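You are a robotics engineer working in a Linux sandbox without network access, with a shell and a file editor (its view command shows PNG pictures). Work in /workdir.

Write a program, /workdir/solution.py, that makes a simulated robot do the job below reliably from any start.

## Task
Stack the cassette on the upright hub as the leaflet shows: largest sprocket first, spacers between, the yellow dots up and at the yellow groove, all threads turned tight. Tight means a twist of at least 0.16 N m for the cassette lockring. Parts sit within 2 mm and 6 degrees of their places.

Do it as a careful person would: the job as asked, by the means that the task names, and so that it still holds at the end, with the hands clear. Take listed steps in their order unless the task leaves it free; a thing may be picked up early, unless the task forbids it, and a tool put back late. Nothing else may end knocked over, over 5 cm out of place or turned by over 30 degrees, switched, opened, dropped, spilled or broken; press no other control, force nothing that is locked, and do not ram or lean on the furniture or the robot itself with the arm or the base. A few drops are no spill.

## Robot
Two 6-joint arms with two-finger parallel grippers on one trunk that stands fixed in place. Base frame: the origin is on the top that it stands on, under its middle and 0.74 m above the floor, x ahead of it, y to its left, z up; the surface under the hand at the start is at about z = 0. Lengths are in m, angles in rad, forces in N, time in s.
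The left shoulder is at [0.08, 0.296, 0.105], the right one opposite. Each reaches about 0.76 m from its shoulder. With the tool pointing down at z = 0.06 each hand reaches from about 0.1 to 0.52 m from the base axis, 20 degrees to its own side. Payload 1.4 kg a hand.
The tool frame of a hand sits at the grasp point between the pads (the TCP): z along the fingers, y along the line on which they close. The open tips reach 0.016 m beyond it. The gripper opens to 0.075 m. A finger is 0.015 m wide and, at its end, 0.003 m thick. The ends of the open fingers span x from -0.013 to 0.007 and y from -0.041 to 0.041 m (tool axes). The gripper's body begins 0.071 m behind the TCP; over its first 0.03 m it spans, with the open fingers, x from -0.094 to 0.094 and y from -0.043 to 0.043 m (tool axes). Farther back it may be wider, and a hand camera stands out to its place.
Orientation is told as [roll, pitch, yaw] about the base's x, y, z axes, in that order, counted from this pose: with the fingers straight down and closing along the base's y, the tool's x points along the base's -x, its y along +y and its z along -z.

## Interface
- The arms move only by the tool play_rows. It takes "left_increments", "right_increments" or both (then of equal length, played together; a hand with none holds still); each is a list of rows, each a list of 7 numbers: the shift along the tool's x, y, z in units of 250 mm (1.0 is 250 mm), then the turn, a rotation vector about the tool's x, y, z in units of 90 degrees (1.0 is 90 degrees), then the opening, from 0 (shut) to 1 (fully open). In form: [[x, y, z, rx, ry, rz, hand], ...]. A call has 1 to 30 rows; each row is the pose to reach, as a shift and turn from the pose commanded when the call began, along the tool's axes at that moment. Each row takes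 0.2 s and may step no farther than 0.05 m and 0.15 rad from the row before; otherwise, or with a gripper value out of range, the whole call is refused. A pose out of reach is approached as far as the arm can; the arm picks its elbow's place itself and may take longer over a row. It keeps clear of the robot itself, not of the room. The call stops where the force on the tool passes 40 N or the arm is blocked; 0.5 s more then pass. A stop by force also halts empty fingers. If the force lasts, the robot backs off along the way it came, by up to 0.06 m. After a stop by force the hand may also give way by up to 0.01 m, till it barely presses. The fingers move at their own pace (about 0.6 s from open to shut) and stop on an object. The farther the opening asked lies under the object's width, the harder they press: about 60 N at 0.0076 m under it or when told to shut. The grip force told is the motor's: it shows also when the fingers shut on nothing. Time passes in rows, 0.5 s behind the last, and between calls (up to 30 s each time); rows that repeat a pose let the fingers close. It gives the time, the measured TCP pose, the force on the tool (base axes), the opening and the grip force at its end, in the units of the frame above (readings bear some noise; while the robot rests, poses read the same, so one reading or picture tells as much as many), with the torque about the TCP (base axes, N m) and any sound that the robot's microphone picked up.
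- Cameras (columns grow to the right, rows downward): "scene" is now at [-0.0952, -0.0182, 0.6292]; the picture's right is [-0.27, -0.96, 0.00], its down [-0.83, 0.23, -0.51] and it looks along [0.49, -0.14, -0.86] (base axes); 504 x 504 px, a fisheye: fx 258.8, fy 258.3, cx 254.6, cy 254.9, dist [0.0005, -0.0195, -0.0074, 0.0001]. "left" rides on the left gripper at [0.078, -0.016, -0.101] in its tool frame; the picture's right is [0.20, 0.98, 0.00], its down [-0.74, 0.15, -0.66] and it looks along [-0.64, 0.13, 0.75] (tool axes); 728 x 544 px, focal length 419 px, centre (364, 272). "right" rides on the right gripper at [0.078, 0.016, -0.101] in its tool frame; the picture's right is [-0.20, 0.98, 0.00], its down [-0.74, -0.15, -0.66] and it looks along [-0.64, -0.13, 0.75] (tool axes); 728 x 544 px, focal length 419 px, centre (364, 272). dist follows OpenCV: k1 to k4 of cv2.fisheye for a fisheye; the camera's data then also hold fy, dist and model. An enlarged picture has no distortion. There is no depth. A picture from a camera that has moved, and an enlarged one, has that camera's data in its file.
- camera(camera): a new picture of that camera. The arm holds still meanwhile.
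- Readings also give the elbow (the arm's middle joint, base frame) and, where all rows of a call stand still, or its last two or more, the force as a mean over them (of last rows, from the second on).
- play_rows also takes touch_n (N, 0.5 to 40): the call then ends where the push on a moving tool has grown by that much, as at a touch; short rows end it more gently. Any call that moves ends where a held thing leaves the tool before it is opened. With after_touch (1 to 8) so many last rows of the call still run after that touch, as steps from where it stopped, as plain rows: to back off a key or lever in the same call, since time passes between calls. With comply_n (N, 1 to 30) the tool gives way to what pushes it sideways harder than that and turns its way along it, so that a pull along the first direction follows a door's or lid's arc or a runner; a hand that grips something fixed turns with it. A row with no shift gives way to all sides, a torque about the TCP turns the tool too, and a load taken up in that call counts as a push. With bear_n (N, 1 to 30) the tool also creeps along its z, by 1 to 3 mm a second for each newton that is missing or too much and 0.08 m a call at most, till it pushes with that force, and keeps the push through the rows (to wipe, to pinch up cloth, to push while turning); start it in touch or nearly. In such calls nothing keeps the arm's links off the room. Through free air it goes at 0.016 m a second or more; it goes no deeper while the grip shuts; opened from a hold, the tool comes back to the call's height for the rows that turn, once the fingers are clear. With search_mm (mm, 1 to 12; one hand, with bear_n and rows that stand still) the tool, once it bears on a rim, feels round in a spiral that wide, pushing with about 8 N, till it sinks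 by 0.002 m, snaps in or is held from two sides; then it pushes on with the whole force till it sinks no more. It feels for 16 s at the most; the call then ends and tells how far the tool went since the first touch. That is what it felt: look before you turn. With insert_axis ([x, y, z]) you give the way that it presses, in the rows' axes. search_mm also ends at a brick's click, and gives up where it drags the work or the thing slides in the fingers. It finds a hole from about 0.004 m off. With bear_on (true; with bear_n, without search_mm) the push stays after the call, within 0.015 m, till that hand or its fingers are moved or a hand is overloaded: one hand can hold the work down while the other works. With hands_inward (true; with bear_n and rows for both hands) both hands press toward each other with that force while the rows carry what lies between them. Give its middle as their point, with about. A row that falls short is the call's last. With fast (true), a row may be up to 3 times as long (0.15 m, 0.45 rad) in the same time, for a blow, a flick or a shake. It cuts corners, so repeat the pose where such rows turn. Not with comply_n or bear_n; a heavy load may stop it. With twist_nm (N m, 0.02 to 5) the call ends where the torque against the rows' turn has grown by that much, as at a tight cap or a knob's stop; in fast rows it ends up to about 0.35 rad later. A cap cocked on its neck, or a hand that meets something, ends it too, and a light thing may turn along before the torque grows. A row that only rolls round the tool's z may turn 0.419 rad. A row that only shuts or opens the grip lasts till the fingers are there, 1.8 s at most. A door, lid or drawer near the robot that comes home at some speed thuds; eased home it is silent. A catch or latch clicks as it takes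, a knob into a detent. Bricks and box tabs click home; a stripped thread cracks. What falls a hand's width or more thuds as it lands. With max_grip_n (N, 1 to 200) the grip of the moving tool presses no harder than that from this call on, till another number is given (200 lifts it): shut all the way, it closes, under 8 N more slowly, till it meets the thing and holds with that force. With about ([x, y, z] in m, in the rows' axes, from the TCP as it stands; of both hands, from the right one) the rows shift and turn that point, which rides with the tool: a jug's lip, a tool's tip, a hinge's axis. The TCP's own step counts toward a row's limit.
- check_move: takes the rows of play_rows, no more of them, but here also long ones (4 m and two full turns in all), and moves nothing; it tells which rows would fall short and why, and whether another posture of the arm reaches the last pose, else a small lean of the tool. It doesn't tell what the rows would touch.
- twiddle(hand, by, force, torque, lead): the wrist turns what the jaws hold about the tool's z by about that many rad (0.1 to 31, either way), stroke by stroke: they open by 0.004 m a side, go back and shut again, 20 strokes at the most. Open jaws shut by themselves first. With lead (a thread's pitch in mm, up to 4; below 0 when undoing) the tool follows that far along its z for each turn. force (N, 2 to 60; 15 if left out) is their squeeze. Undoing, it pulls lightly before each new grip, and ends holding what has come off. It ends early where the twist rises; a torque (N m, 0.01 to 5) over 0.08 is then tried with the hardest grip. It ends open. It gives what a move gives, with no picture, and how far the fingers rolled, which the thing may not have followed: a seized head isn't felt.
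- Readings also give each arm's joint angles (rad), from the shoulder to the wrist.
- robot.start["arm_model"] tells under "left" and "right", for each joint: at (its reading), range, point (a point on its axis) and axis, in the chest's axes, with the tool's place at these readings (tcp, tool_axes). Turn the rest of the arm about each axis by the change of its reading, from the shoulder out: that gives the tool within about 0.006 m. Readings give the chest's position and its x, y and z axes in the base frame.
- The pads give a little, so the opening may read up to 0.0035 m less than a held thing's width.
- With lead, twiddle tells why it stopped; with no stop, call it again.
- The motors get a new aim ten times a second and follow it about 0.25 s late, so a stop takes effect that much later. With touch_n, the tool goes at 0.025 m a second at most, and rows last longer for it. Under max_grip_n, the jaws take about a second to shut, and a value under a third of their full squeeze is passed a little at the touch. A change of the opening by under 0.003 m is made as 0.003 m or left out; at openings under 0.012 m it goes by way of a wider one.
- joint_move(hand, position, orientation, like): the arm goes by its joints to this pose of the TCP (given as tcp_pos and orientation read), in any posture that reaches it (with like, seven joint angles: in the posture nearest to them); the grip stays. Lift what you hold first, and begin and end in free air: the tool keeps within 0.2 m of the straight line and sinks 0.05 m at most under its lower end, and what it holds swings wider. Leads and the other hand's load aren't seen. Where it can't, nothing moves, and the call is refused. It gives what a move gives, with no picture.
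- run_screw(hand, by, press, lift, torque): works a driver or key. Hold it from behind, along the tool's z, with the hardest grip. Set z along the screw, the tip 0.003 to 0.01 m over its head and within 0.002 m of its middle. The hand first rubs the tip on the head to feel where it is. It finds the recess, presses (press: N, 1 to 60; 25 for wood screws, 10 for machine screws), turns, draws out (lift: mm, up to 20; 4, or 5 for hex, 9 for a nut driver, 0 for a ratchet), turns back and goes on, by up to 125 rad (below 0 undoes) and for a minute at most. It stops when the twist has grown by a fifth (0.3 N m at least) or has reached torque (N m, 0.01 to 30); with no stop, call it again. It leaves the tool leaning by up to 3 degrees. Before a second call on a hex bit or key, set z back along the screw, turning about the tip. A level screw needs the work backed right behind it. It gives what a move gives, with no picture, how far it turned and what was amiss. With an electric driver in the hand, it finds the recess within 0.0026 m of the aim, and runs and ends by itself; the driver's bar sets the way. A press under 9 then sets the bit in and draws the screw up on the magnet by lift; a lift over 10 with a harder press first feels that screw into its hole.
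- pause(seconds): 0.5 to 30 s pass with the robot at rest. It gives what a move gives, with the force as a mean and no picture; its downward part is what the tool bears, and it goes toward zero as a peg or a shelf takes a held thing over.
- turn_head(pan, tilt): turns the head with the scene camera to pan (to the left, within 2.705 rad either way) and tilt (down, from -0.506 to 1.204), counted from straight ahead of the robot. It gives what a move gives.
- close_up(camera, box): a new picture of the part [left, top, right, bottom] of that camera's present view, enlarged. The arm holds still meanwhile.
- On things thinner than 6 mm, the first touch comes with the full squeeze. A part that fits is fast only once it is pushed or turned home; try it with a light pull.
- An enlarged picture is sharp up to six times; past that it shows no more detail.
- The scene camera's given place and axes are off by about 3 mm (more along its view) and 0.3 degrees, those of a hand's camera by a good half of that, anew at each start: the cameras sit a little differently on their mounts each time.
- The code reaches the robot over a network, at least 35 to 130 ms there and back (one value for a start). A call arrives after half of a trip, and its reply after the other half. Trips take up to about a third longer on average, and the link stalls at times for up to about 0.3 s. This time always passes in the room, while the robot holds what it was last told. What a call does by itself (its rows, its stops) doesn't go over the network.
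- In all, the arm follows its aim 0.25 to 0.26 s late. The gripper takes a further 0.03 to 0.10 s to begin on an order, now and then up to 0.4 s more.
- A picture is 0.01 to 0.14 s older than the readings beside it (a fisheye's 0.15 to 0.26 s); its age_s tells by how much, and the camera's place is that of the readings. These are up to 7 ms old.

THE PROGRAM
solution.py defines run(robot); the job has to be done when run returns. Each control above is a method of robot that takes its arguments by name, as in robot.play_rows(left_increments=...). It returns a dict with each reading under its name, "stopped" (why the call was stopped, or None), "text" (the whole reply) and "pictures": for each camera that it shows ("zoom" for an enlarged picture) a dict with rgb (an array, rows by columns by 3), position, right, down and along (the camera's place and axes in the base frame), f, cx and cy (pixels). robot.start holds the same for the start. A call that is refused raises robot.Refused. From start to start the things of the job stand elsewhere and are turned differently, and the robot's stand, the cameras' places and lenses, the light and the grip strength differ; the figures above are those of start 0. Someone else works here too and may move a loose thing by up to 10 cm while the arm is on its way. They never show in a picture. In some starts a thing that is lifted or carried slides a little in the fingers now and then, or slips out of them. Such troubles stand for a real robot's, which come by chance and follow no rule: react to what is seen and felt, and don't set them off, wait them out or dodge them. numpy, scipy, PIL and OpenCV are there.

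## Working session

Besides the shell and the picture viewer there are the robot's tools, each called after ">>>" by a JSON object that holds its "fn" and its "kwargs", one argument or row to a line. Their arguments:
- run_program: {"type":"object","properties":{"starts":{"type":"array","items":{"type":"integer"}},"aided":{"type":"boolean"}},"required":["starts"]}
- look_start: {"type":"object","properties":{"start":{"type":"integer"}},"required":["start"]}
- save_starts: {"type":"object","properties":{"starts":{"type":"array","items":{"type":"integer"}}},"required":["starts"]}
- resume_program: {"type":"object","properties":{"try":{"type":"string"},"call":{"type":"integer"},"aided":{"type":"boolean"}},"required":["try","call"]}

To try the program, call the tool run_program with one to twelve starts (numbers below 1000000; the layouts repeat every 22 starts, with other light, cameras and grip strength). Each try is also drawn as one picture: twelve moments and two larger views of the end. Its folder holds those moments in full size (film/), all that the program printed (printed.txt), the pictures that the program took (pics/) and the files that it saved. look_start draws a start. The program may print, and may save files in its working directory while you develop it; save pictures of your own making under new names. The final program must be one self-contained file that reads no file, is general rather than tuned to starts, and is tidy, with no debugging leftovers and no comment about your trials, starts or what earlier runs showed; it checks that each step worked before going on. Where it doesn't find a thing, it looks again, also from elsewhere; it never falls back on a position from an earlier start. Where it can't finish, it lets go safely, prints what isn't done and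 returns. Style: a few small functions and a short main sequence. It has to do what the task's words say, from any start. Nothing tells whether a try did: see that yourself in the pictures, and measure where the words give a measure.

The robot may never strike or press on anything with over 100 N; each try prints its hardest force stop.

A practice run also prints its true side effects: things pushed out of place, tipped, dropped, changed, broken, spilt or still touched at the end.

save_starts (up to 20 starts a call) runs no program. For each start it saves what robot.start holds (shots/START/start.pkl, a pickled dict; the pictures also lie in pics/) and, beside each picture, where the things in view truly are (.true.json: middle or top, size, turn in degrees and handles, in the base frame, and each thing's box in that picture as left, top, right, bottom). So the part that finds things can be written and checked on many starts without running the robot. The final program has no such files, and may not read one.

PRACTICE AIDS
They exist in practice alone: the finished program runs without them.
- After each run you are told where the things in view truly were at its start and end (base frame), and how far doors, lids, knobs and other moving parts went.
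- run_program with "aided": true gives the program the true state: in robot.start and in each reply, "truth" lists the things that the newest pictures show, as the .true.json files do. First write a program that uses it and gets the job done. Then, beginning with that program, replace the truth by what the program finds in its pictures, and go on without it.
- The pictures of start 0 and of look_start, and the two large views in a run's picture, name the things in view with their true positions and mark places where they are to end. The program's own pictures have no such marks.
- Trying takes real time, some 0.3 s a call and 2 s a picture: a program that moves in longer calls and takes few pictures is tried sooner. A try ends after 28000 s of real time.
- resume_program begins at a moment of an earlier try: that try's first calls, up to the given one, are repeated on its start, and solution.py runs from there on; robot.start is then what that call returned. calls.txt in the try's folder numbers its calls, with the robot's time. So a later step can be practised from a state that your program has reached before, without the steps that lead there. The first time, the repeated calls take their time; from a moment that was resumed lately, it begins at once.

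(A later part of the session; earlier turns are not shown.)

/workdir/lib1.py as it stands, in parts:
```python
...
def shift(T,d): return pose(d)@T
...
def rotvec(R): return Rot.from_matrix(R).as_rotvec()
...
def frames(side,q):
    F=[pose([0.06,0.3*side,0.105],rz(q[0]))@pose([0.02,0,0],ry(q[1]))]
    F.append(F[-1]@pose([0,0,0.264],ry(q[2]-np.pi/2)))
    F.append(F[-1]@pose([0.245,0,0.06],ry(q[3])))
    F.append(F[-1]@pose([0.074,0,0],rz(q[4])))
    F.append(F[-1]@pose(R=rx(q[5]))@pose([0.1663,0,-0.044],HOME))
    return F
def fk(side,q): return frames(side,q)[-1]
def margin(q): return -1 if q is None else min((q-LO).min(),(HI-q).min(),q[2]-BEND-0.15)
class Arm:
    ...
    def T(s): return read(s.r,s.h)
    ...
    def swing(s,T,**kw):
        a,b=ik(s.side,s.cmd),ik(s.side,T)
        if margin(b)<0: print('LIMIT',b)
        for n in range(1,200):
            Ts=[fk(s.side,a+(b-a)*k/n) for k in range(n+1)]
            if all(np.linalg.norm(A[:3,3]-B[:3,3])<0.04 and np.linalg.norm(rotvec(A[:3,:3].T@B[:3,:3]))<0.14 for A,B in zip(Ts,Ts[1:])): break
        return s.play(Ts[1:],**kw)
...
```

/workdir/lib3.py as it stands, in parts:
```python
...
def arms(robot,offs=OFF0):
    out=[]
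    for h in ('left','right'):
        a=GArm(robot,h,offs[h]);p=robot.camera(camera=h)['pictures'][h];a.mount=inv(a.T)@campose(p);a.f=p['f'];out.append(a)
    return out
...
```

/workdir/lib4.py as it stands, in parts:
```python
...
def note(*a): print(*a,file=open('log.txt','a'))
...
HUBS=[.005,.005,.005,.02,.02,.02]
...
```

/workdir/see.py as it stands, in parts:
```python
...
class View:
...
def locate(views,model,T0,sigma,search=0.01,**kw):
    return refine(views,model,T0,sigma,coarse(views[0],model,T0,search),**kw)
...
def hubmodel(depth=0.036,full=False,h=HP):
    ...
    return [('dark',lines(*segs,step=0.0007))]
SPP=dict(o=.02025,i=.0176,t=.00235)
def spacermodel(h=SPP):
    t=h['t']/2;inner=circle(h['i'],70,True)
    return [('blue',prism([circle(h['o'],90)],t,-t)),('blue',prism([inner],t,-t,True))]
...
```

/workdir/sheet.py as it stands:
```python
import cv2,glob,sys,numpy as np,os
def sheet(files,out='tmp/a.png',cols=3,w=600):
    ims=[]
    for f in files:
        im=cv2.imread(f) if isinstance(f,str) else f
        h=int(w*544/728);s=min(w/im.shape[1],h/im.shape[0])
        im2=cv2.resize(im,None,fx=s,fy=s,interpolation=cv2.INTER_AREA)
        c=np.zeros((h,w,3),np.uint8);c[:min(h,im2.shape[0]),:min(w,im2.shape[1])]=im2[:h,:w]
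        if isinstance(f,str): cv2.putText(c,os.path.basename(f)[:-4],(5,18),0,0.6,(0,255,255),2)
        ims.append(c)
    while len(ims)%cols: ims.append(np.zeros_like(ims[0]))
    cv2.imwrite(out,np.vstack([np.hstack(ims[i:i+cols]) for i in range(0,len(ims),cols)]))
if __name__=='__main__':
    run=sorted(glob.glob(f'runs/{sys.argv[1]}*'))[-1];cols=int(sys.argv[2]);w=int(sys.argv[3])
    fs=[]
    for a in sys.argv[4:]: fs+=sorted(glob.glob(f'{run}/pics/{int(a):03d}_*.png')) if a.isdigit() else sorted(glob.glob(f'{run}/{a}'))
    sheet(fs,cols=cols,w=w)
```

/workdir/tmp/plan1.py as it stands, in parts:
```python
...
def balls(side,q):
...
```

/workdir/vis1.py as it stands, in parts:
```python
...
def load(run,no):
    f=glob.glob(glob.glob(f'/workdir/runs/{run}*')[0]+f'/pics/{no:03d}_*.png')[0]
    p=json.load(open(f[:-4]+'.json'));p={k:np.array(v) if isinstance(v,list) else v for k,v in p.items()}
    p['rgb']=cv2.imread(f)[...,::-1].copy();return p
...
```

```bash
cd /workdir && cat runs/021_start0/log.txt
```

```text
mount [ 0.5088 -0.6053  0.1828 -0.0004  0.      0.7295] 0.96
far fit [ 419.4  -159.75   27.87] [ 0.2  -0.74  0.67  0.09  0.07 -0.  ] 0.98 0.29 [0.18 0.03 0.16 0.14 0.15 0.01]
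near fit [ 419.44 -159.89   27.76] [ 0.05 -0.13 -0.11  0.11  0.17 -0.  ] 0.95 0.37 [0.13 0.02 0.09 0.09 0.09 0.01]
[ 0.07 -0.33  0.06  0.27 -0.13  0.07]
down t 7.7 P [ 416.4 -160.9   41.4] lag [0.28 0.13 1.59 0.44 0.13 0.05] F [-0.7  0.3  0.1] M [-0.04, 0.01, -0.01] w 0.0529 0.1  []
down fit [ 419.5  -160.12   28.05] [ 0.05 -0.24  0.29  0.13  0.16 -0.  ] 1.0 0.38 [0.13 0.02 0.08 0.08 0.08 0.01]
shut t 10.0 P [ 416.4 -161.    41.3] lag [0.27 0.04 1.56 0.16 0.15 0.04] F [-0.5  0.4  0.1] M [-0.01, 0.03, -0.01] w 0.0396 60.1  []
shut fit [ 419.9  -160.67   28.02] [ 0.46 -0.78  0.25 -1.    0.09  0.  ] 0.89 0.44 [0.17 0.03 0.1  0.09 0.1  0.01]
up t 11.4 P [ 415.9 -161.3   67. ] lag [-0.23 -0.27 -2.78 -0.04  0.69  0.04] F [-1.7 -0.3 -0.6] M [0.0, 0.02, -0.02] w 0.0396 59.6  []
held fit [ 419.26 -161.12   53.82] [ 0.35 -0.45  0.36 -1.    0.39  0.01] 0.87 0.46 [0.16 0.03 0.1  0.09 0.1  0.01]
G [-0.44  0.22 -0.39  1.   -0.39  0.  ]
[ 0.9807  0.4648  0.978   1.2461 -0.088   0.2139]
hub fit [311.4   65.05 172.73] [ 0.1   0.03  0.19  0.12 -0.1  -0.  ] 0.84 0.36 [0.2  0.03 0.12 0.1  0.11 0.01]
hub fit [313.33  64.08 164.03] [ 1.13 -0.92  0.43  0.7   0.13 -0.48] 0.81 0.34 [0.12 0.09 0.1  0.13 0.13 0.13]
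rel [-1.93  0.97  8.71 -0.89  0.32  0.66]
[ 0.78  0.42  1.3   0.24 -0.21 -0.05]
hub fit [314.59  64.38 169.25] [ 0.43 -0.16 -0.11  0.   -0.04 -0.  ] 0.88 0.31 [0.19 0.03 0.12 0.1  0.11 0.01]
hub fit [313.68  64.18 164.03] [ 0.35  0.09  0.   -0.09  0.17 -0.13] 0.8 0.36 [0.12 0.09 0.09 0.14 0.14 0.13]
rel [ 0.91  0.21  5.22  0.33 -0.42  0.57]
[ 0.07  0.04  0.05 -0.27  0.1  -0.24]
z0.002 t 23.2 P [310.2  62.3 179.2] lag [ 0.22  0.21  1.28 -0.02  0.13  0.01] F [0.4 0.4 0.6] M [0.0, 0.03, -0.01] w 0.0396 60.2  []
z0 t 24.5 P [310.4  62.2 179. ] lag [ 0.42  0.12  3.1   0.11  0.02 -0.05] F [1.3 0.1 2. ] M [-0.04, 0.03, 0.01] w 0.0396 59.7  []
z-0.002 t 25.7 P [310.1  62.3 178.9] lag [ 0.12  0.22  5.02  0.28 -0.13  0.01] F [0.8 0.8 3.5] M [-0.05, 0.06, 0.01] w 0.0396 59.9  []
z-0.004 t 26.9 P [310.1  62.3 179. ] lag [ 0.13  0.23  7.06  0.57 -0.25  0.06] F [0.3 0.2 3.2] M [-0.05, 0.04, 0.02] w 0.0396 59.7  []
in fit [313.15  64.75 166.11] [-0.28  0.25  0.17  0.02 -0.07 -0.  ] 0.88 0.25 [0.19 0.03 0.12 0.1  0.11 0.01]
rel [-0.52  0.57  2.08  0.25 -0.26 -0.19]
open t 29.0 P [309.6  61.7 174.3] lag [-0.34 -0.44  2.35  0.28 -0.13 -0.05] F [0.3 0.  0.2] M [0.02, 0.02, 0.01] w 0.0525 0.1  []
seat fit [312.65  64.93 125.89] [-1.03  0.76 -1.74 -0.15  0.21  0.  ] 0.06 0.18 [2.67 0.67 2.93 1.1  0.96 0.01]
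far fit [425.4  -86.11  28.59] [-0.07  1.19  1.39  0.42  0.27 -0.  ] 0.93 0.33 [2.37 0.71 2.47 0.92 0.57 0.01]
near fit [425.4  -86.11  28.59] [0. 0. 0. 0. 0. 0.] nan 9 [5.   5.   5.   1.14 1.14 0.01]
```

```bash
cd /workdir && ls runs/021_start0 && python3 sheet.py 021 3 560 'd*.png'
```

```text
calls.txt
d01_far.png
d02_near.png
d03_down.png
d04_shut.png
d05_held.png
d06_hub.png
d07_hub.png
d08_in.png
d09_seat.png
d10_far.png
d11_near.png
film
film.png
log.txt
out.pkl
pics
printed.txt
solution.py
```

View /workdir/tmp/a.png

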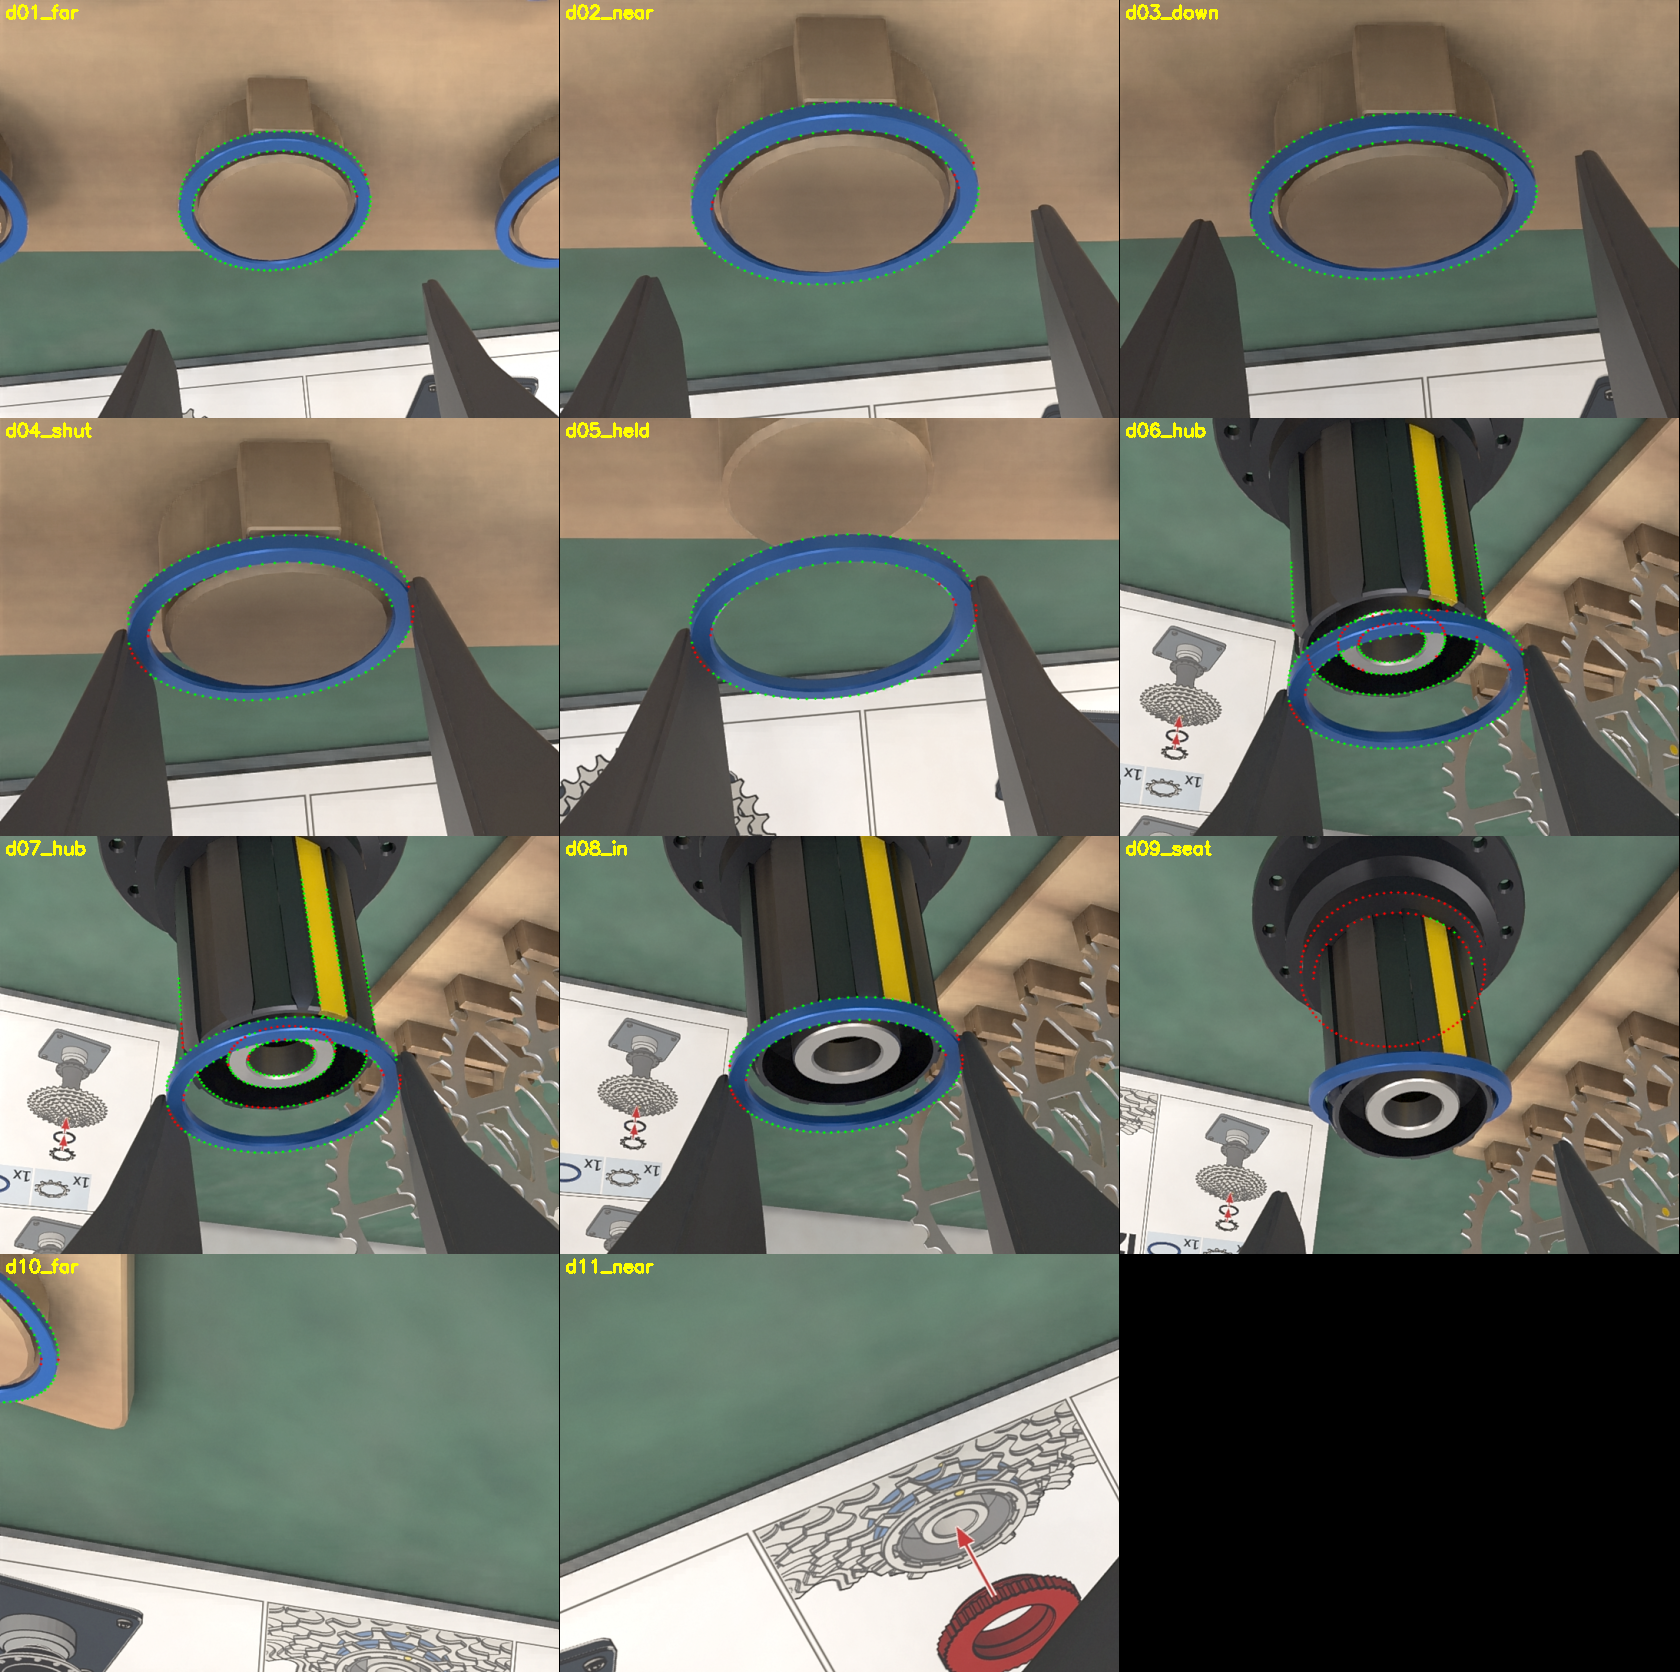

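```bash
cd /workdir && python3 - <<'E'
from lib4 import *
import json
for t in json.load(open('shots/0/pics/000_scene.true.json'))[:40] if False else []: print(t)
import glob
d=json.load(open(glob.glob('shots/0/pics/*right.true.json')[0]))
print([ (t['name'],t.get('size')) for t in (d if isinstance(d,list) else list(d.values())[0])][:12])
O=pickle.load(open('runs/021_start0/out.pkl','rb'))
H=O[6][1][3][1]
for k in (5,6,7,8):
    p,P,w,out=O[k][1];v=View(p);dbg={}
    H1,i=locate([v],hubmodel(0.03),H,HUBS,0.004,dbg=dbg)
    for o,ii in ((.02025,.0176),(.0205,.0178)):
        S0=out[0] if k<8 else shift(H1,[0,0,-0.003])
        S,j=locate([v],spacermodel(dict(o=o,i=ii,t=.00235)),S0,[.005,.005,.005,.2,.2,.0001],0.002,dbg=dbg if k==8 else None)
        print(k,(H1[:3,3]*1000).round(2),i['inl'],'rel',(S[:3,3]-H1[:3,3])*1000,np.degrees(S[:2,2]),j['inl'],j['rms'],[np.median(j['r'][a:b]).round(2) for a,b in ((0,90),(90,200))])
cv2.imwrite('tmp/a.png',cv2.resize((255*(p['rgb'][150:480,150:600,::-1]/255)**.55).astype(np.uint8),None,fx=3,fy=3,interpolation=cv2.INTER_CUBIC))
E
```

```text
Traceback (most recent call last):
  File "<stdin>", line 6, in <module>
TypeError: 'float' object is not iterable
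```

View /workdir/tmp/a.png

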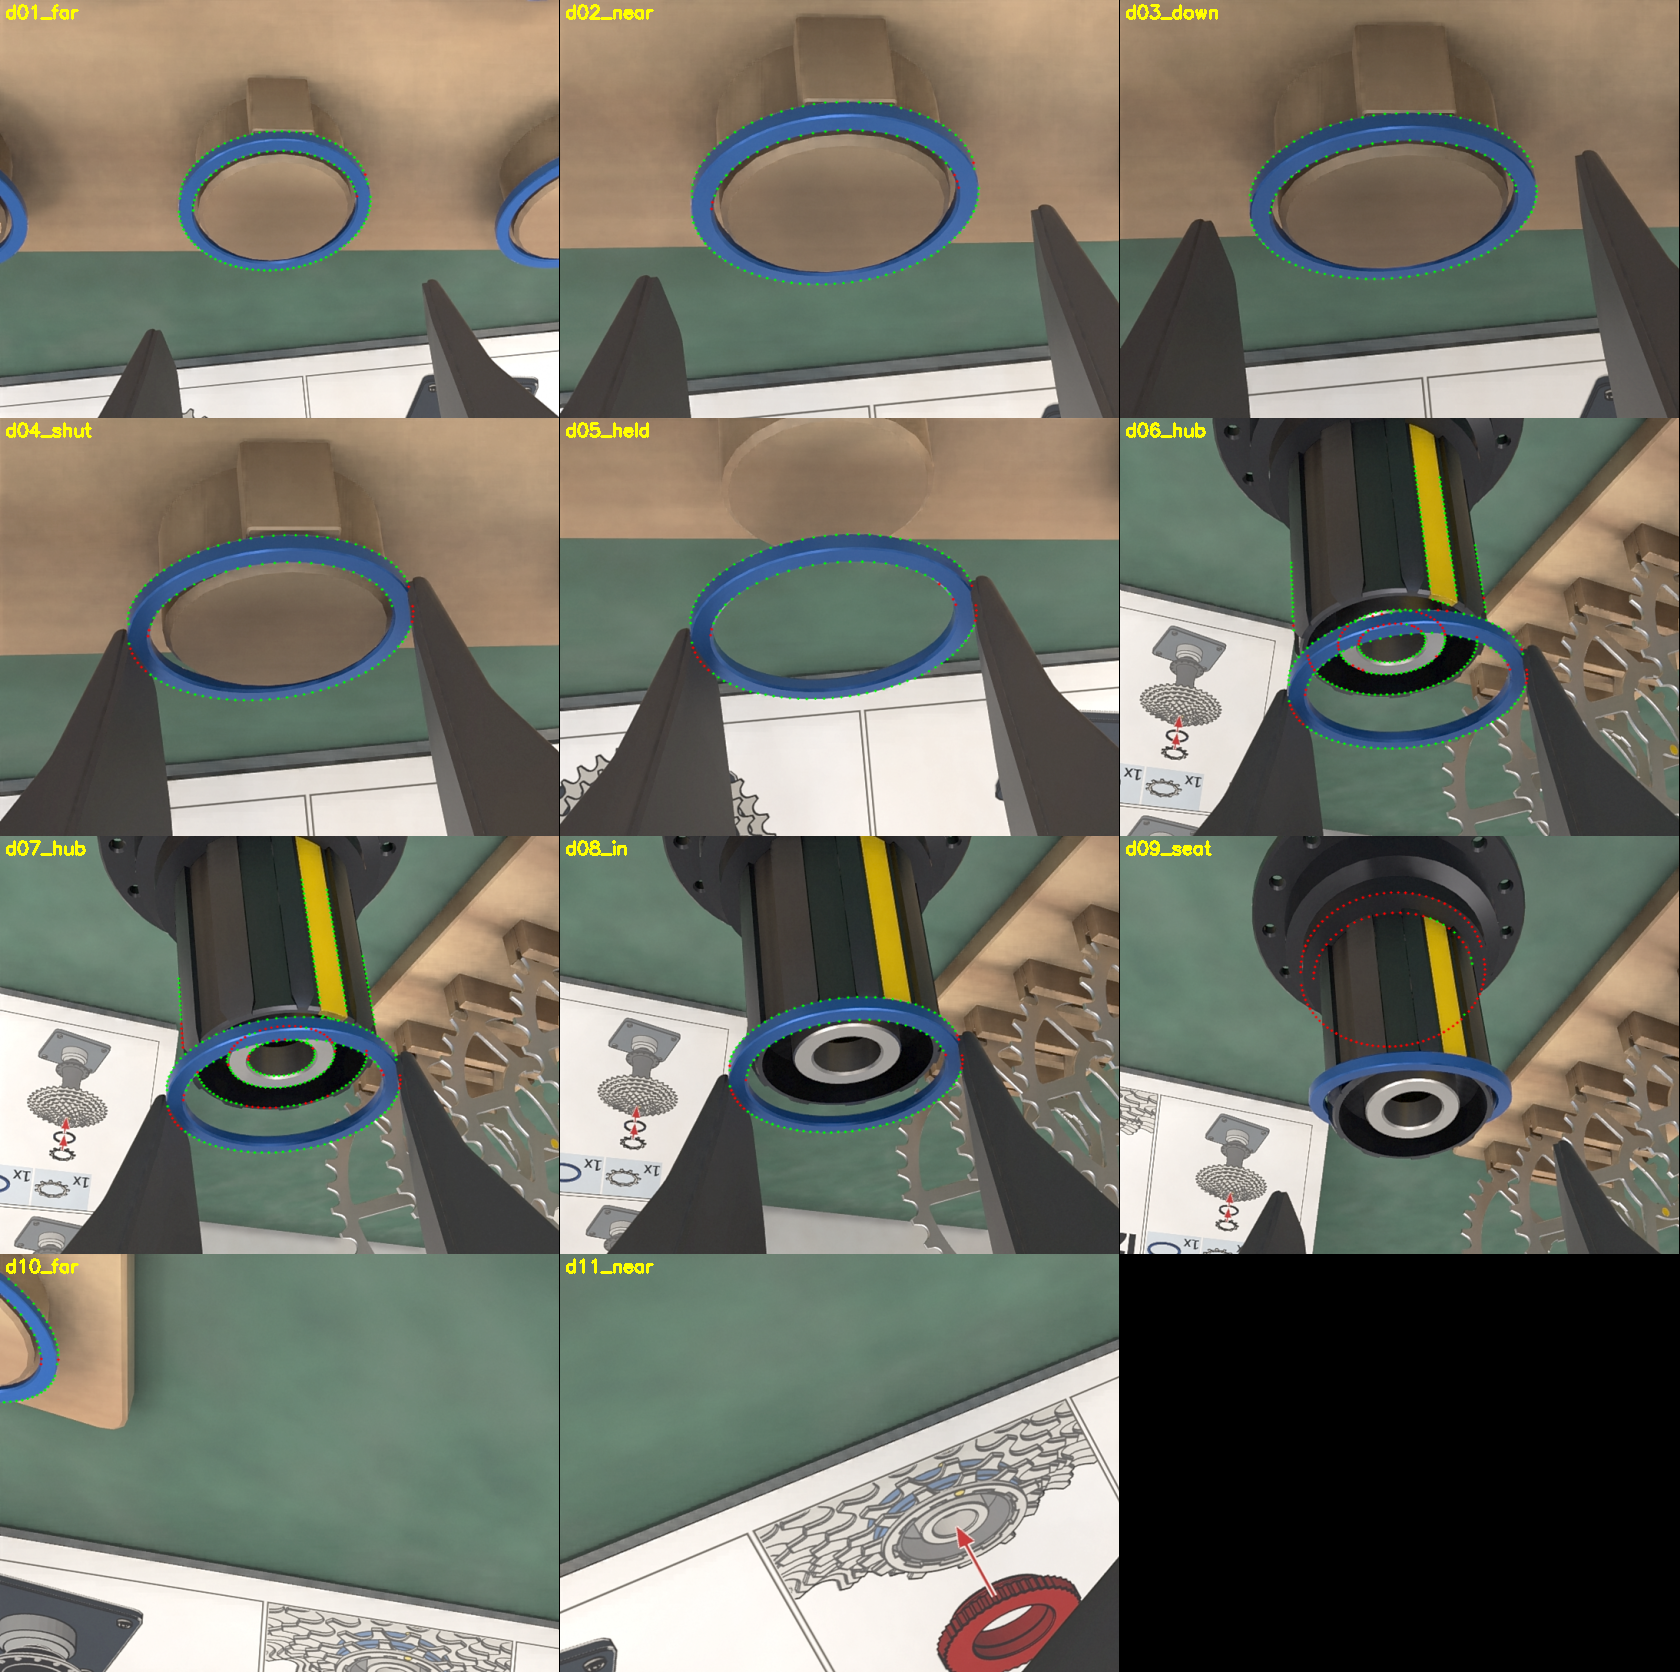

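```bash
cd /workdir && python3 - <<'E'
from lib4 import *
import json,glob
d=json.load(open(glob.glob('shots/0/pics/*right.true.json')[0]))
print(str(d)[:900])
O=pickle.load(open('runs/021_start0/out.pkl','rb'))
H=O[6][1][3][1]
for k in (5,6,7,8):
    p,P,w,out=O[k][1];v=View(p);dbg={}
    H1,i=locate([v],hubmodel(0.03),H,HUBS,0.004,dbg=dbg)
    for o,ii in ((.02025,.0176),(.0205,.0178)):
        S0=out[0] if k<8 else shift(H1,[0,0,-0.003])
        S,j=locate([v],spacermodel(dict(o=o,i=ii,t=.00235)),S0,[.005,.005,.005,.2,.2,.0001],0.002,dbg=dbg if k==8 else None)
        print(k,(H1[:3,3]*1000).round(2),i['inl'],'rel',(S[:3,3]-H1[:3,3])*1000,np.degrees(S[:2,2]),j['inl'],j['rms'],[np.median(j['r'][a:b]).round(2) for a,b in ((0,90),(90,200))])
cv2.imwrite('tmp/a.png',cv2.resize((255*(p['rgb'][230:450,200:560,::-1]/255)**.55).astype(np.uint8),None,fx=2.5,fy=2.5,interpolation=cv2.INTER_CUBIC))
E
```

```text
{'time_s': 0.0, 'things': [{'name': 'thirty six tooth sprocket', 'centre': [0.486, 0.287, 0.086], 'size': [0.149, 0.149, 0.002], 'yaw': 95.0, 'tilt': 89, 'foot_top_z': [0.012, 0.161]}, {'name': 'thirty two tooth sprocket', 'centre': [0.448, 0.283, 0.078], 'size': [0.133, 0.133, 0.002], 'yaw': 95.0, 'tilt': 89, 'foot_top_z': [0.012, 0.145]}, {'name': 'sprocket spacer', 'centre': [0.42, -0.158, 0.027], 'size': [0.041, 0.04, 0.002], 'yaw': -95.0, 'tilt': 0, 'foot_top_z': [0.026, 0.028], 'box': [621, 30, 726, 129]}, {'name': 'twenty eight tooth sprocket', 'centre': [0.41, 0.28, 0.07], 'size': [0.117, 0.117, 0.002], 'yaw': 95.0, 'tilt': 89, 'foot_top_z': [0.012, 0.129]}, {'name': 'sprocket spacer', 'centre': [0.414, -0.229, 0.027], 'size': [0.041, 0.04, 0.002], 'yaw': -95.0, 'tilt': 0, 'foot_top_z': [0.026, 0.028], 'box': [461, 73, 552, 162]}, {'name': 'twenty four tooth sprocket',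 'centre': 
5 [313.34  64.09 164.03] 0.81 rel [-1.933   0.9678  8.7075] [0.4507 0.1893] 0.84 0.36 [np.float64(-0.06), np.float64(-0.12)]
5 [313.34  64.09 164.03] 0.81 rel [-0.8026  1.7788  7.865 ] [0.4441 0.1895] 0.86 0.37 [np.float64(-0.07), np.float64(-0.06)]
6 [313.68  64.18 164.03] 0.8 rel [0.9071 0.2027 5.2164] [-0.1225 -0.945 ] 0.88 0.31 [np.float64(-0.05), np.float64(-0.04)]
6 [313.68  64.18 164.03] 0.8 rel [2.068  1.023  4.3921] [-0.1365 -0.9521] 0.88 0.3 [np.float64(-0.03), np.float64(-0.01)]
7 [312.4   64.92 164.17] 0.87 rel [ 0.756  -0.1805  1.9382] [ 0.0272 -0.8583] 0.88 0.25 [np.float64(-0.06), np.float64(-0.06)]
7 [312.4   64.92 164.17] 0.87 rel [1.9211 0.6207 1.1127] [ 0.017  -0.8645] 0.89 0.26 [np.float64(-0.06), np.float64(-0.01)]
8 [312.17  64.86 163.84] 0.88 rel [-1.1933 -0.9962 -2.4631] [0.7147 1.9703] 0.14 0.48 [np.float64(-0.39), np.float64(-0.04)]
8 [312.17  64.86 163.84] 0.88 rel [-0.6694 -0.4845 -3.432 ] [-2.7334  2.4876] 0.11 0.44 [np.float64(0.17), np.float64(-1.07)]
```

View /workdir/tmp/a.png

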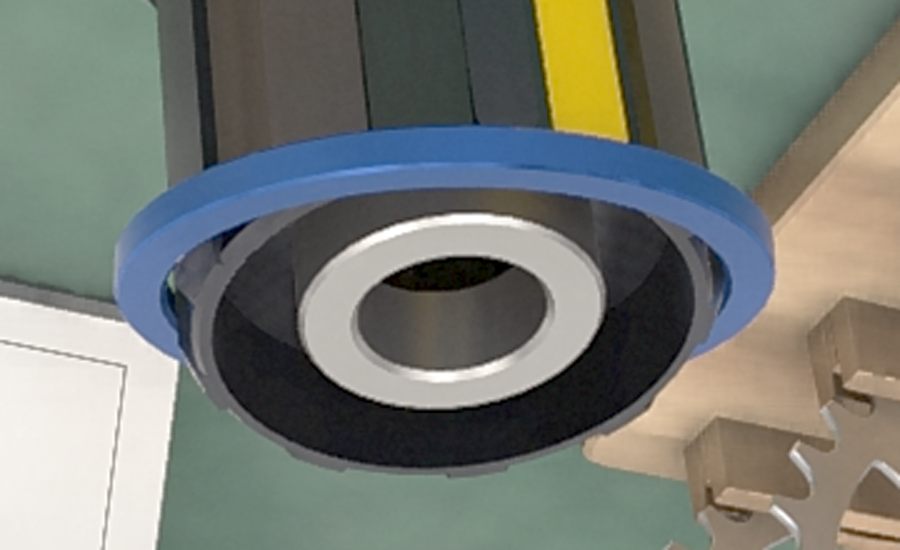

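```bash
cd /workdir && sed -i 's/SPP=dict(o=.02025,i=.0176/SPP=dict(o=.0205,i=.0178/' see.py
cat > solution.py <<'E'
import sys; sys.path.insert(0,'/workdir')
from lib4 import *
import re
def run(robot):
    L,R=arms(robot);rng=np.random.default_rng(1);out=[]
    L.swing(fk(1,np.array([0.9,-0.1,1.1,1.2,0,0])));R.swing(fk(-1,np.array([-0.9,-0.1,1.1,1.2,0,0])))
    for a,b in ((R,L),(L,R)):
        q0=np.array([-0.2*a.side,0.1,1.3,1.1,0,0]);a.swing(fk(a.side,q0))
        n=0
        while n<260:
            q1=rng.uniform(LO+0.1,HI-0.1);q1[0]=-a.side*rng.uniform(-0.5,1.9)
            F=frames(a.side,q1);p=F[-1][:3,3]
            if margin(q1)<0.05 or not 0.02<p[2]<0.3 or p[0]<0.05 or F[3][2,3]<0.06 or F[-1][2,2]>0.15: continue
            if min(np.linalg.norm(p[:2]-[0.06,0.3*s]) for s in (1,0,-1))>0.25: continue
            qs=[q0+(q1-q0)*k for k in np.r_[np.linspace(0,0.6,9)[1:-1],np.linspace(0.6,1,23)]]
            Ts=[fk(a.side,q) for q in qs];n+=1
            rows=[[float(x) for x in (*(D[:3,3]/0.25),*(rotvec(D[:3,:3])/(np.pi/2)),1)] for D in [inv(a.cmd)@t for t in Ts]]
            try: r=robot.check_move(**{a.h+'_increments':rows})
            except robot.Refused as e: note(e);continue
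            out.append((a.side,qs,r['text'],ik(b.side,b.T)))
        a.swing(fk(a.side,np.array([0.9*a.side,-0.1,1.1,1.2,0,0])))
    pickle.dump(out,open('out.pkl','wb'))
E
```

```text
(no output)
```

>>> {"fn": "run_program", "kwargs": {
  "starts": [0]
}}

```text
start 0: the program ran to its end; ended at 89 s after 528 calls; force stops 0; side effects: none; picture: runs/022_start0/film.png
truly, at the start (base frame, m): thirty six tooth sprocket middle [0.486, 0.287, 0.086], turned 95.0 degrees; thirty two tooth sprocket middle [0.448, 0.283, 0.078], turned 95.0 degrees; sprocket spacer middle [0.42, -0.158, 0.027], turned -95.0 degrees; twenty eight tooth sprocket middle [0.41, 0.28, 0.07], turned 95.0 degrees; sprocket spacer middle [0.414, -0.229, 0.027], turned -95.0 degrees; twenty four tooth sprocket middle [0.372, 0.277, 0.062], turned 95.0 degrees; sprocket spacer middle [0.408, -0.301, 0.027], turned -95.0 degrees; twenty one tooth sprocket middle [0.333, 0.274, 0.056], turned 95.0 degrees; sprocket spacer middle [0.402, -0.373, 0.027], turned -95.0 degrees; eighteen tooth sprocket middle [0.295, 0.27, 0.05], turned 95.0 degrees; sixteen tooth sprocket middle [0.257, 0.267, 0.046], turned 95.0 degrees; fourteen tooth sprocket middle [0.273, -0.086, 0.025], turned -95.0 degrees; sprocket spacer middle [0.341, -0.26, 0.027], turned -95.0 degrees; twelve tooth sprocket middle [0.266, -0.175, 0.025], turned -95.0 degrees; sprocket spacer middle [0.335, -0.331, 0.027], turned -95.0 degrees; eleven tooth sprocket middle [0.259, -0.26, 0.026], turned -95.0 degrees
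truly, at the end (base frame, m): thirty six tooth sprocket middle [0.486, 0.287, 0.086], turned 95.0 degrees; thirty two tooth sprocket middle [0.448, 0.283, 0.078], turned 95.0 degrees; twenty eight tooth sprocket middle [0.41, 0.28, 0.07], turned 95.0 degrees; twenty four tooth sprocket middle [0.372, 0.277, 0.062], turned 95.0 degrees; twenty one tooth sprocket middle [0.333, 0.274, 0.056], turned 95.0 degrees; eighteen tooth sprocket middle [0.295, 0.27, 0.05], turned 95.0 degrees; sixteen tooth sprocket middle [0.257, 0.267, 0.046], turned 95.0 degrees; fourteen tooth sprocket middle [0.273, -0.086, 0.025], turned -95.0 degrees; twelve tooth sprocket middle [0.266, -0.175, 0.025], turned -95.0 degrees; eleven tooth sprocket middle [0.259, -0.26, 0.026], turned -95.0 degrees; cassette lockring middle [0.252, -0.345, 0.025], turned -95.0 degrees; bronze sleeve middle [0.35, 0.525, 0.053], turned -90.0 degrees; amber reflector middle [0.35, 0.577, 0.039], turned -90.0 degrees; red pedal body middle [0.425, 0.525, 0.06], turned -90.0 degrees; amber reflector middle [0.35, 0.473, 0.039], turned -90.0 degrees; dust cap middle [0.285, 0.495, 0.022], turned -90.0 degrees
```

```bash
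cd /workdir && python3 - <<'E'
import pickle,re,collections
O=pickle.load(open('runs/022_start0/out.pkl','rb'));print(len(O))
print(collections.Counter(re.sub(r'[\d.]+(, [\d]+)*','N',o[2])[:200] for o in O).most_common(12))
print([o[2] for o in O if 'short' in o[2]][:3])
E
```

```text
520
[('every row is in reach', 396), ("left hand would fall short: row N (row N: the arm would meet the robot's body; short by N m and N rad; no clear posture reaches the last pose from here)", 22), ("right hand would fall short: row N (row N: the arm would meet the robot's body; short by N m and N rad; no clear posture reaches the last pose from here; it does with the tool turned by [-NN, -N] rad ", 14), ("right hand would fall short: row N (row N: the arm would meet the robot's body; short by N m and N rad; no clear posture reaches the last pose from here)", 12), ('right hand would fall short: row N (row N: the arm would meet the other arm; short by N m and N rad; no clear posture reaches the last pose from here)', 10), ('left hand would fall short: row N (row N: the arm would meet the other arm; short by N m and N rad; no clear posture reaches the last pose from here)', 9), ("right hand would fall short: row N (row N: the arm would meet the robot's body; short by N m and N rad; no clear posture reaches the last pose from here; it does with the tool turned by [-NNN] rad abo", 7), ("left hand would fall short: row N (row N: the arm would meet the robot's body; short by N m and N rad; no clear posture reaches the last pose from here; it does with the tool turned by [NN, -N] rad ab", 7), ("left hand would fall short: row N (row N: the arm would meet the robot's body; short by N m and N rad; no clear posture reaches the last pose from here; it does with the tool turned by [-NN, -N] rad a", 7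), ("left hand would fall short: row N (row N: the arm would meet the robot's body; short by N m and N rad; no clear posture reaches the last pose from here; it does with the tool turned by [NNN] rad about", 4), ('left hand would fall short: row N (row N: the arm would meet the other arm; short by N m and N rad; no clear posture reaches the last pose from here; it does with the tool turned by [-N, -N, -N] rad a', 4), ("right hand would fall short: row N (row N: the arm would meet the robot's body; short by N m and N rad; no clear posture reaches the last pose from here; it does with the tool turned by [-N, -N, -N] r", 3)]
["right hand would fall short: row 30 (row 30: the arm would meet the robot's body; short by 0.012 m and 0.052 rad; no clear posture reaches the last pose from here; it does with the tool turned by [-0.244, 0.07, 0.052] rad about the base axes)", 'right hand would fall short: row 24, 25, 26, 27, 28, 29, 30 (row 24: the arm would meet the other arm; short by 0.017 m and 0.052 rad; no clear posture reaches the last pose from here)', "right hand would fall short: row 29, 30 (row 29: the arm would meet the robot's body; short by 0.01 m and 0.017 rad; no clear posture reaches the last pose from here; it does with the tool turned by [-0.506, -0.122, -0.035] rad about the base axes)"]
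```

```bash
cd /workdir && cat > tmp/sc.py <<'E'
import sys; sys.path.insert(0,'/workdir');sys.path.insert(0,'/workdir/tmp')
from plan1 import *
import re
O=pickle.load(open('runs/022_start0/out.pkl','rb'))
names=['up']*4+['fore']*5+['wr']*2+['mot']*3+['body']*6+['cam','camst']+['fing']*2+['tip']*2
def allb(side,q):
    B=balls(side,q);T=fk(side,q)
    return np.vstack([B,[[*(T[:3,:3]@[0,y,0.005]+T[:3,3]),0.012] for y in (-.04,.04)]])
def dists(side,q,qo):
    B=allb(side,q);d={}
    def cyl(c,R,z0,z1,idx):
        b=B[idx];r=np.linalg.norm(b[:,:2]-c,axis=1);x=np.hypot(np.maximum(r-R,0),np.maximum(abs(b[:,2]-(z0+z1)/2)-(z1-z0)/2,0))-b[:,3];return x.min(),names[idx[x.argmin()]]
    g=np.arange(9,len(B))
    d['own']=cyl([0.06,0.3*side],0.045,0,0.14,g)
    d['oth']=cyl([0.06,-0.3*side],0.045,0,0.14,np.arange(len(B)))
    d['pole']=cyl([0,0],0.03,0,0.7,np.arange(len(B)))
    def bb(A,idx):
        D=np.linalg.norm(B[idx,None,:3]-A[:,:3],axis=2)-B[idx,3:]-A[:,3];return D.min(),names[idx[D.min(1).argmin()]]
    d['upper']=bb(B[:4],np.arange(11,len(B)));d['fore']=bb(B[4:9],np.arange(14,len(B)))
    d['arm']=bb(allb(-side,qo),np.arange(len(B)))
    return d
if __name__=='__main__':
  ok=[];bad=[]
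  for side,qs,text,qo in O:
    m=re.search(r'\(row (\d+): ([^;]*)',text);k=int(m[1])-1 if m else 30
    for q in qs[max(0,k-8):k]: ok.append((dists(side,q,qo),q,side))
    if m and k: bad.append((dists(side,qs[k],qo),dists(side,qs[k-1],qo),m[2][19:],qs[k],side))
  for key in ok[0][0]:
    s=sorted(ok,key=lambda o:o[0][key][0]);print(key,[(round(o[0][key][0]*1000),o[0][key][1]) for o in s[:40:4]])
  import collections
  G=collections.defaultdict(list)
  for d,d0,why,q,side in bad:
    k=min(d,key=lambda k:d[k][0]-(0.02 if k in('pole',) else 0)+(0.01 if k=='fore' else 0));G[why,k,d[k][1]].append((round(d[k][0]*1000),round(d0[k][0]*1000)))
  for k,v in G.items(): print(k,sorted(v))
E
python3 tmp/sc.py
```

```text
own [(-9, 'cam'), (-7, 'cam'), (-6, 'cam'), (-5, 'cam'), (-4, 'cam'), (-3, 'cam'), (-2, 'cam'), (-2, 'cam'), (-1, 'cam'), (-1, 'cam')]
oth [(2, 'cam'), (15, 'cam'), (19, 'cam'), (24, 'tip'), (26, 'tip'), (28, 'cam'), (32, 'body'), (33, 'tip'), (35, 'tip'), (38, 'tip')]
pole [(-42, 'wr'), (-42, 'wr'), (-42, 'wr'), (-42, 'wr'), (-42, 'wr'), (-42, 'wr'), (-42, 'wr'), (-42, 'wr'), (-41, 'wr'), (-38, 'wr')]
upper [(-20, 'cam'), (-17, 'cam'), (-14, 'cam'), (-14, 'cam'), (-13, 'cam'), (-12, 'cam'), (-11, 'cam'), (-11, 'cam'), (-9, 'cam'), (-8, 'cam')]
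fore [(12, 'cam'), (15, 'cam'), (17, 'cam'), (18, 'camst'), (19, 'camst'), (20, 'camst'), (21, 'camst'), (22, 'camst'), (22, 'camst'), (23, 'camst')]
arm [(-11, 'body'), (-4, 'cam'), (-3, 'wr'), (3, 'body'), (4, 'cam'), (5, 'cam'), (6, 'wr'), (8, 'mot'), (9, 'wr'), (11, 'wr')]
("the robot's body", 'pole', 'wr') [(-42, -42), (-42, -42), (-42, -42), (-42, -38), (-42, -34), (-42, -33), (-39, -34), (-28, -23), (-27, -20), (-26, -19), (-16, -10), (18, 22), (32, 38)]
('the other arm', 'arm', 'body') [(-25, -11), (-9, 6), (-2, 9), (-1, 12)]
("the robot's body", 'own', 'body') [(0, 6), (14, 18), (16, 19), (16, 21), (19, 22), (24, 29), (26, 29), (26, 33), (27, 31), (30, 36), (35, 39), (42, 49)]
("the robot's body", 'upper', 'cam') [(-24, -18), (-23, -20), (-20, -17), (-19, -15), (-18, -17), (-18, -15), (-17, -14), (-17, -12), (-16, -13), (-15, -12), (-14, -14), (-14, -12), (-13, -11), (-10, -6), (-9, -6), (-8, -6), (-8, -5), (-7, -2), (-1, 0), (14, 14), (17, 19), (20, 21)]
("the robot's body", 'own', 'tip') [(14, 18), (15, 20), (20, 27), (22, 29), (29, 33), (32, 37), (34, 42), (46, 50), (56, 56)]
('the other arm', 'arm', 'tip') [(-9, 5), (-7, 1), (10, 15)]
('the other arm', 'pole', 'fore') [(-38, -38), (-36, -28), (-25, -18), (-1, 8), (4, 12), (5, 13), (18, 26), (19, 27)]
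("the robot's body", 'pole', 'fore') [(-38, -38), (3, 9)]
("the robot's body", 'own', 'mot') [(-5, 2), (4, 9), (9, 15)]
("the robot's body", 'pole', 'mot') [(-27, -17), (-20, -12)]
("the robot's body", 'pole', 'cam') [(0, 7)]
("the robot's body", 'own', 'cam') [(-15, -8), (-12, -7), (-10, -9), (-9, -2), (-8, -7), (-7, -4), (-7, -2), (-6, -6), (-6, -5), (-6, 1), (-4, -4), (-4, -4), (-4, 1), (-3, 1), (-3, 2), (-2, 4), (-1, 3), (0, 3), (1, 2), (2, 7), (7, 6), (8, 9), (9, 11)]
('(1 is at the shoulder)', 'own', 'body') [(24, 27)]
('the other arm', 'oth', 'tip') [(5, 16), (7, 17), (10, 25), (17, 24)]
("the robot's body", 'fore', 'camst') [(32, 34)]
('(1 is at the shoulder)', 'pole', 'wr') [(-40, -42), (-31, -26), (33, 32)]
('the other arm', 'arm', 'wr') [(-12, 4), (-11, 4), (-10, -3), (6, 18)]
("the robot's body", 'pole', 'body') [(-24, -17), (-23, -24), (-18, -18)]
('(1 is at the shoulder)', 'pole', 'fore') [(56, 62)]
('the other arm', 'arm', 'cam') [(-19, -7), (-16, -7), (-15, -4), (-9, -8)]
('the other arm', 'arm', 'fing') [(23, 36)]
```

```bash
cd /workdir && cat > tmp/sc2.py <<'E'
from sc import *
for side,qs,text,qo in O:
    m=re.search(r'\(row (\d+): ([^;]*)',text);k=int(m[1])-1 if m else 30
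    if m and k and 'body' in m[2]:
        d=dists(side,qs[k],qo);B=allb(side,qs[k]);B[:,1]*=side
        if d['own'][0]>0.008 and d['upper'][0]>-0.004:
            i=np.argmin(B[9:,2]-B[9:,3])+9;j=np.argmin(np.linalg.norm(B[:,:3]-[0,0,.1],axis=1))
            print({a:(round(b[0]*1000),b[1]) for a,b in d.items() if a in('own','pole','upper')},'low',names[i],(B[i]*1000).round(),'cent',names[j],(B[j]*1000).round())
E
cd tmp && cp -r ../tmp/layouts.pkl . 2>/dev/null; cd .. && PYTHONPATH=tmp python3 tmp/sc2.py | sed 's/np.float64//g'
```

```text
Traceback (most recent call last):
  File "/workdir/tmp/sc2.py", line 1, in <module>
    from sc import *
  File "/workdir/tmp/sc.py", line 2, in <module>
    from plan1 import *
  File "/workdir/tmp/plan1.py", line 2, in <module>
    from lib1 import *
  File "/workdir/lib1.py", line 1, in <module>
    import numpy as np, pickle, time, cv2, json
ModuleNotFoundError: No module named 'cv2'
```

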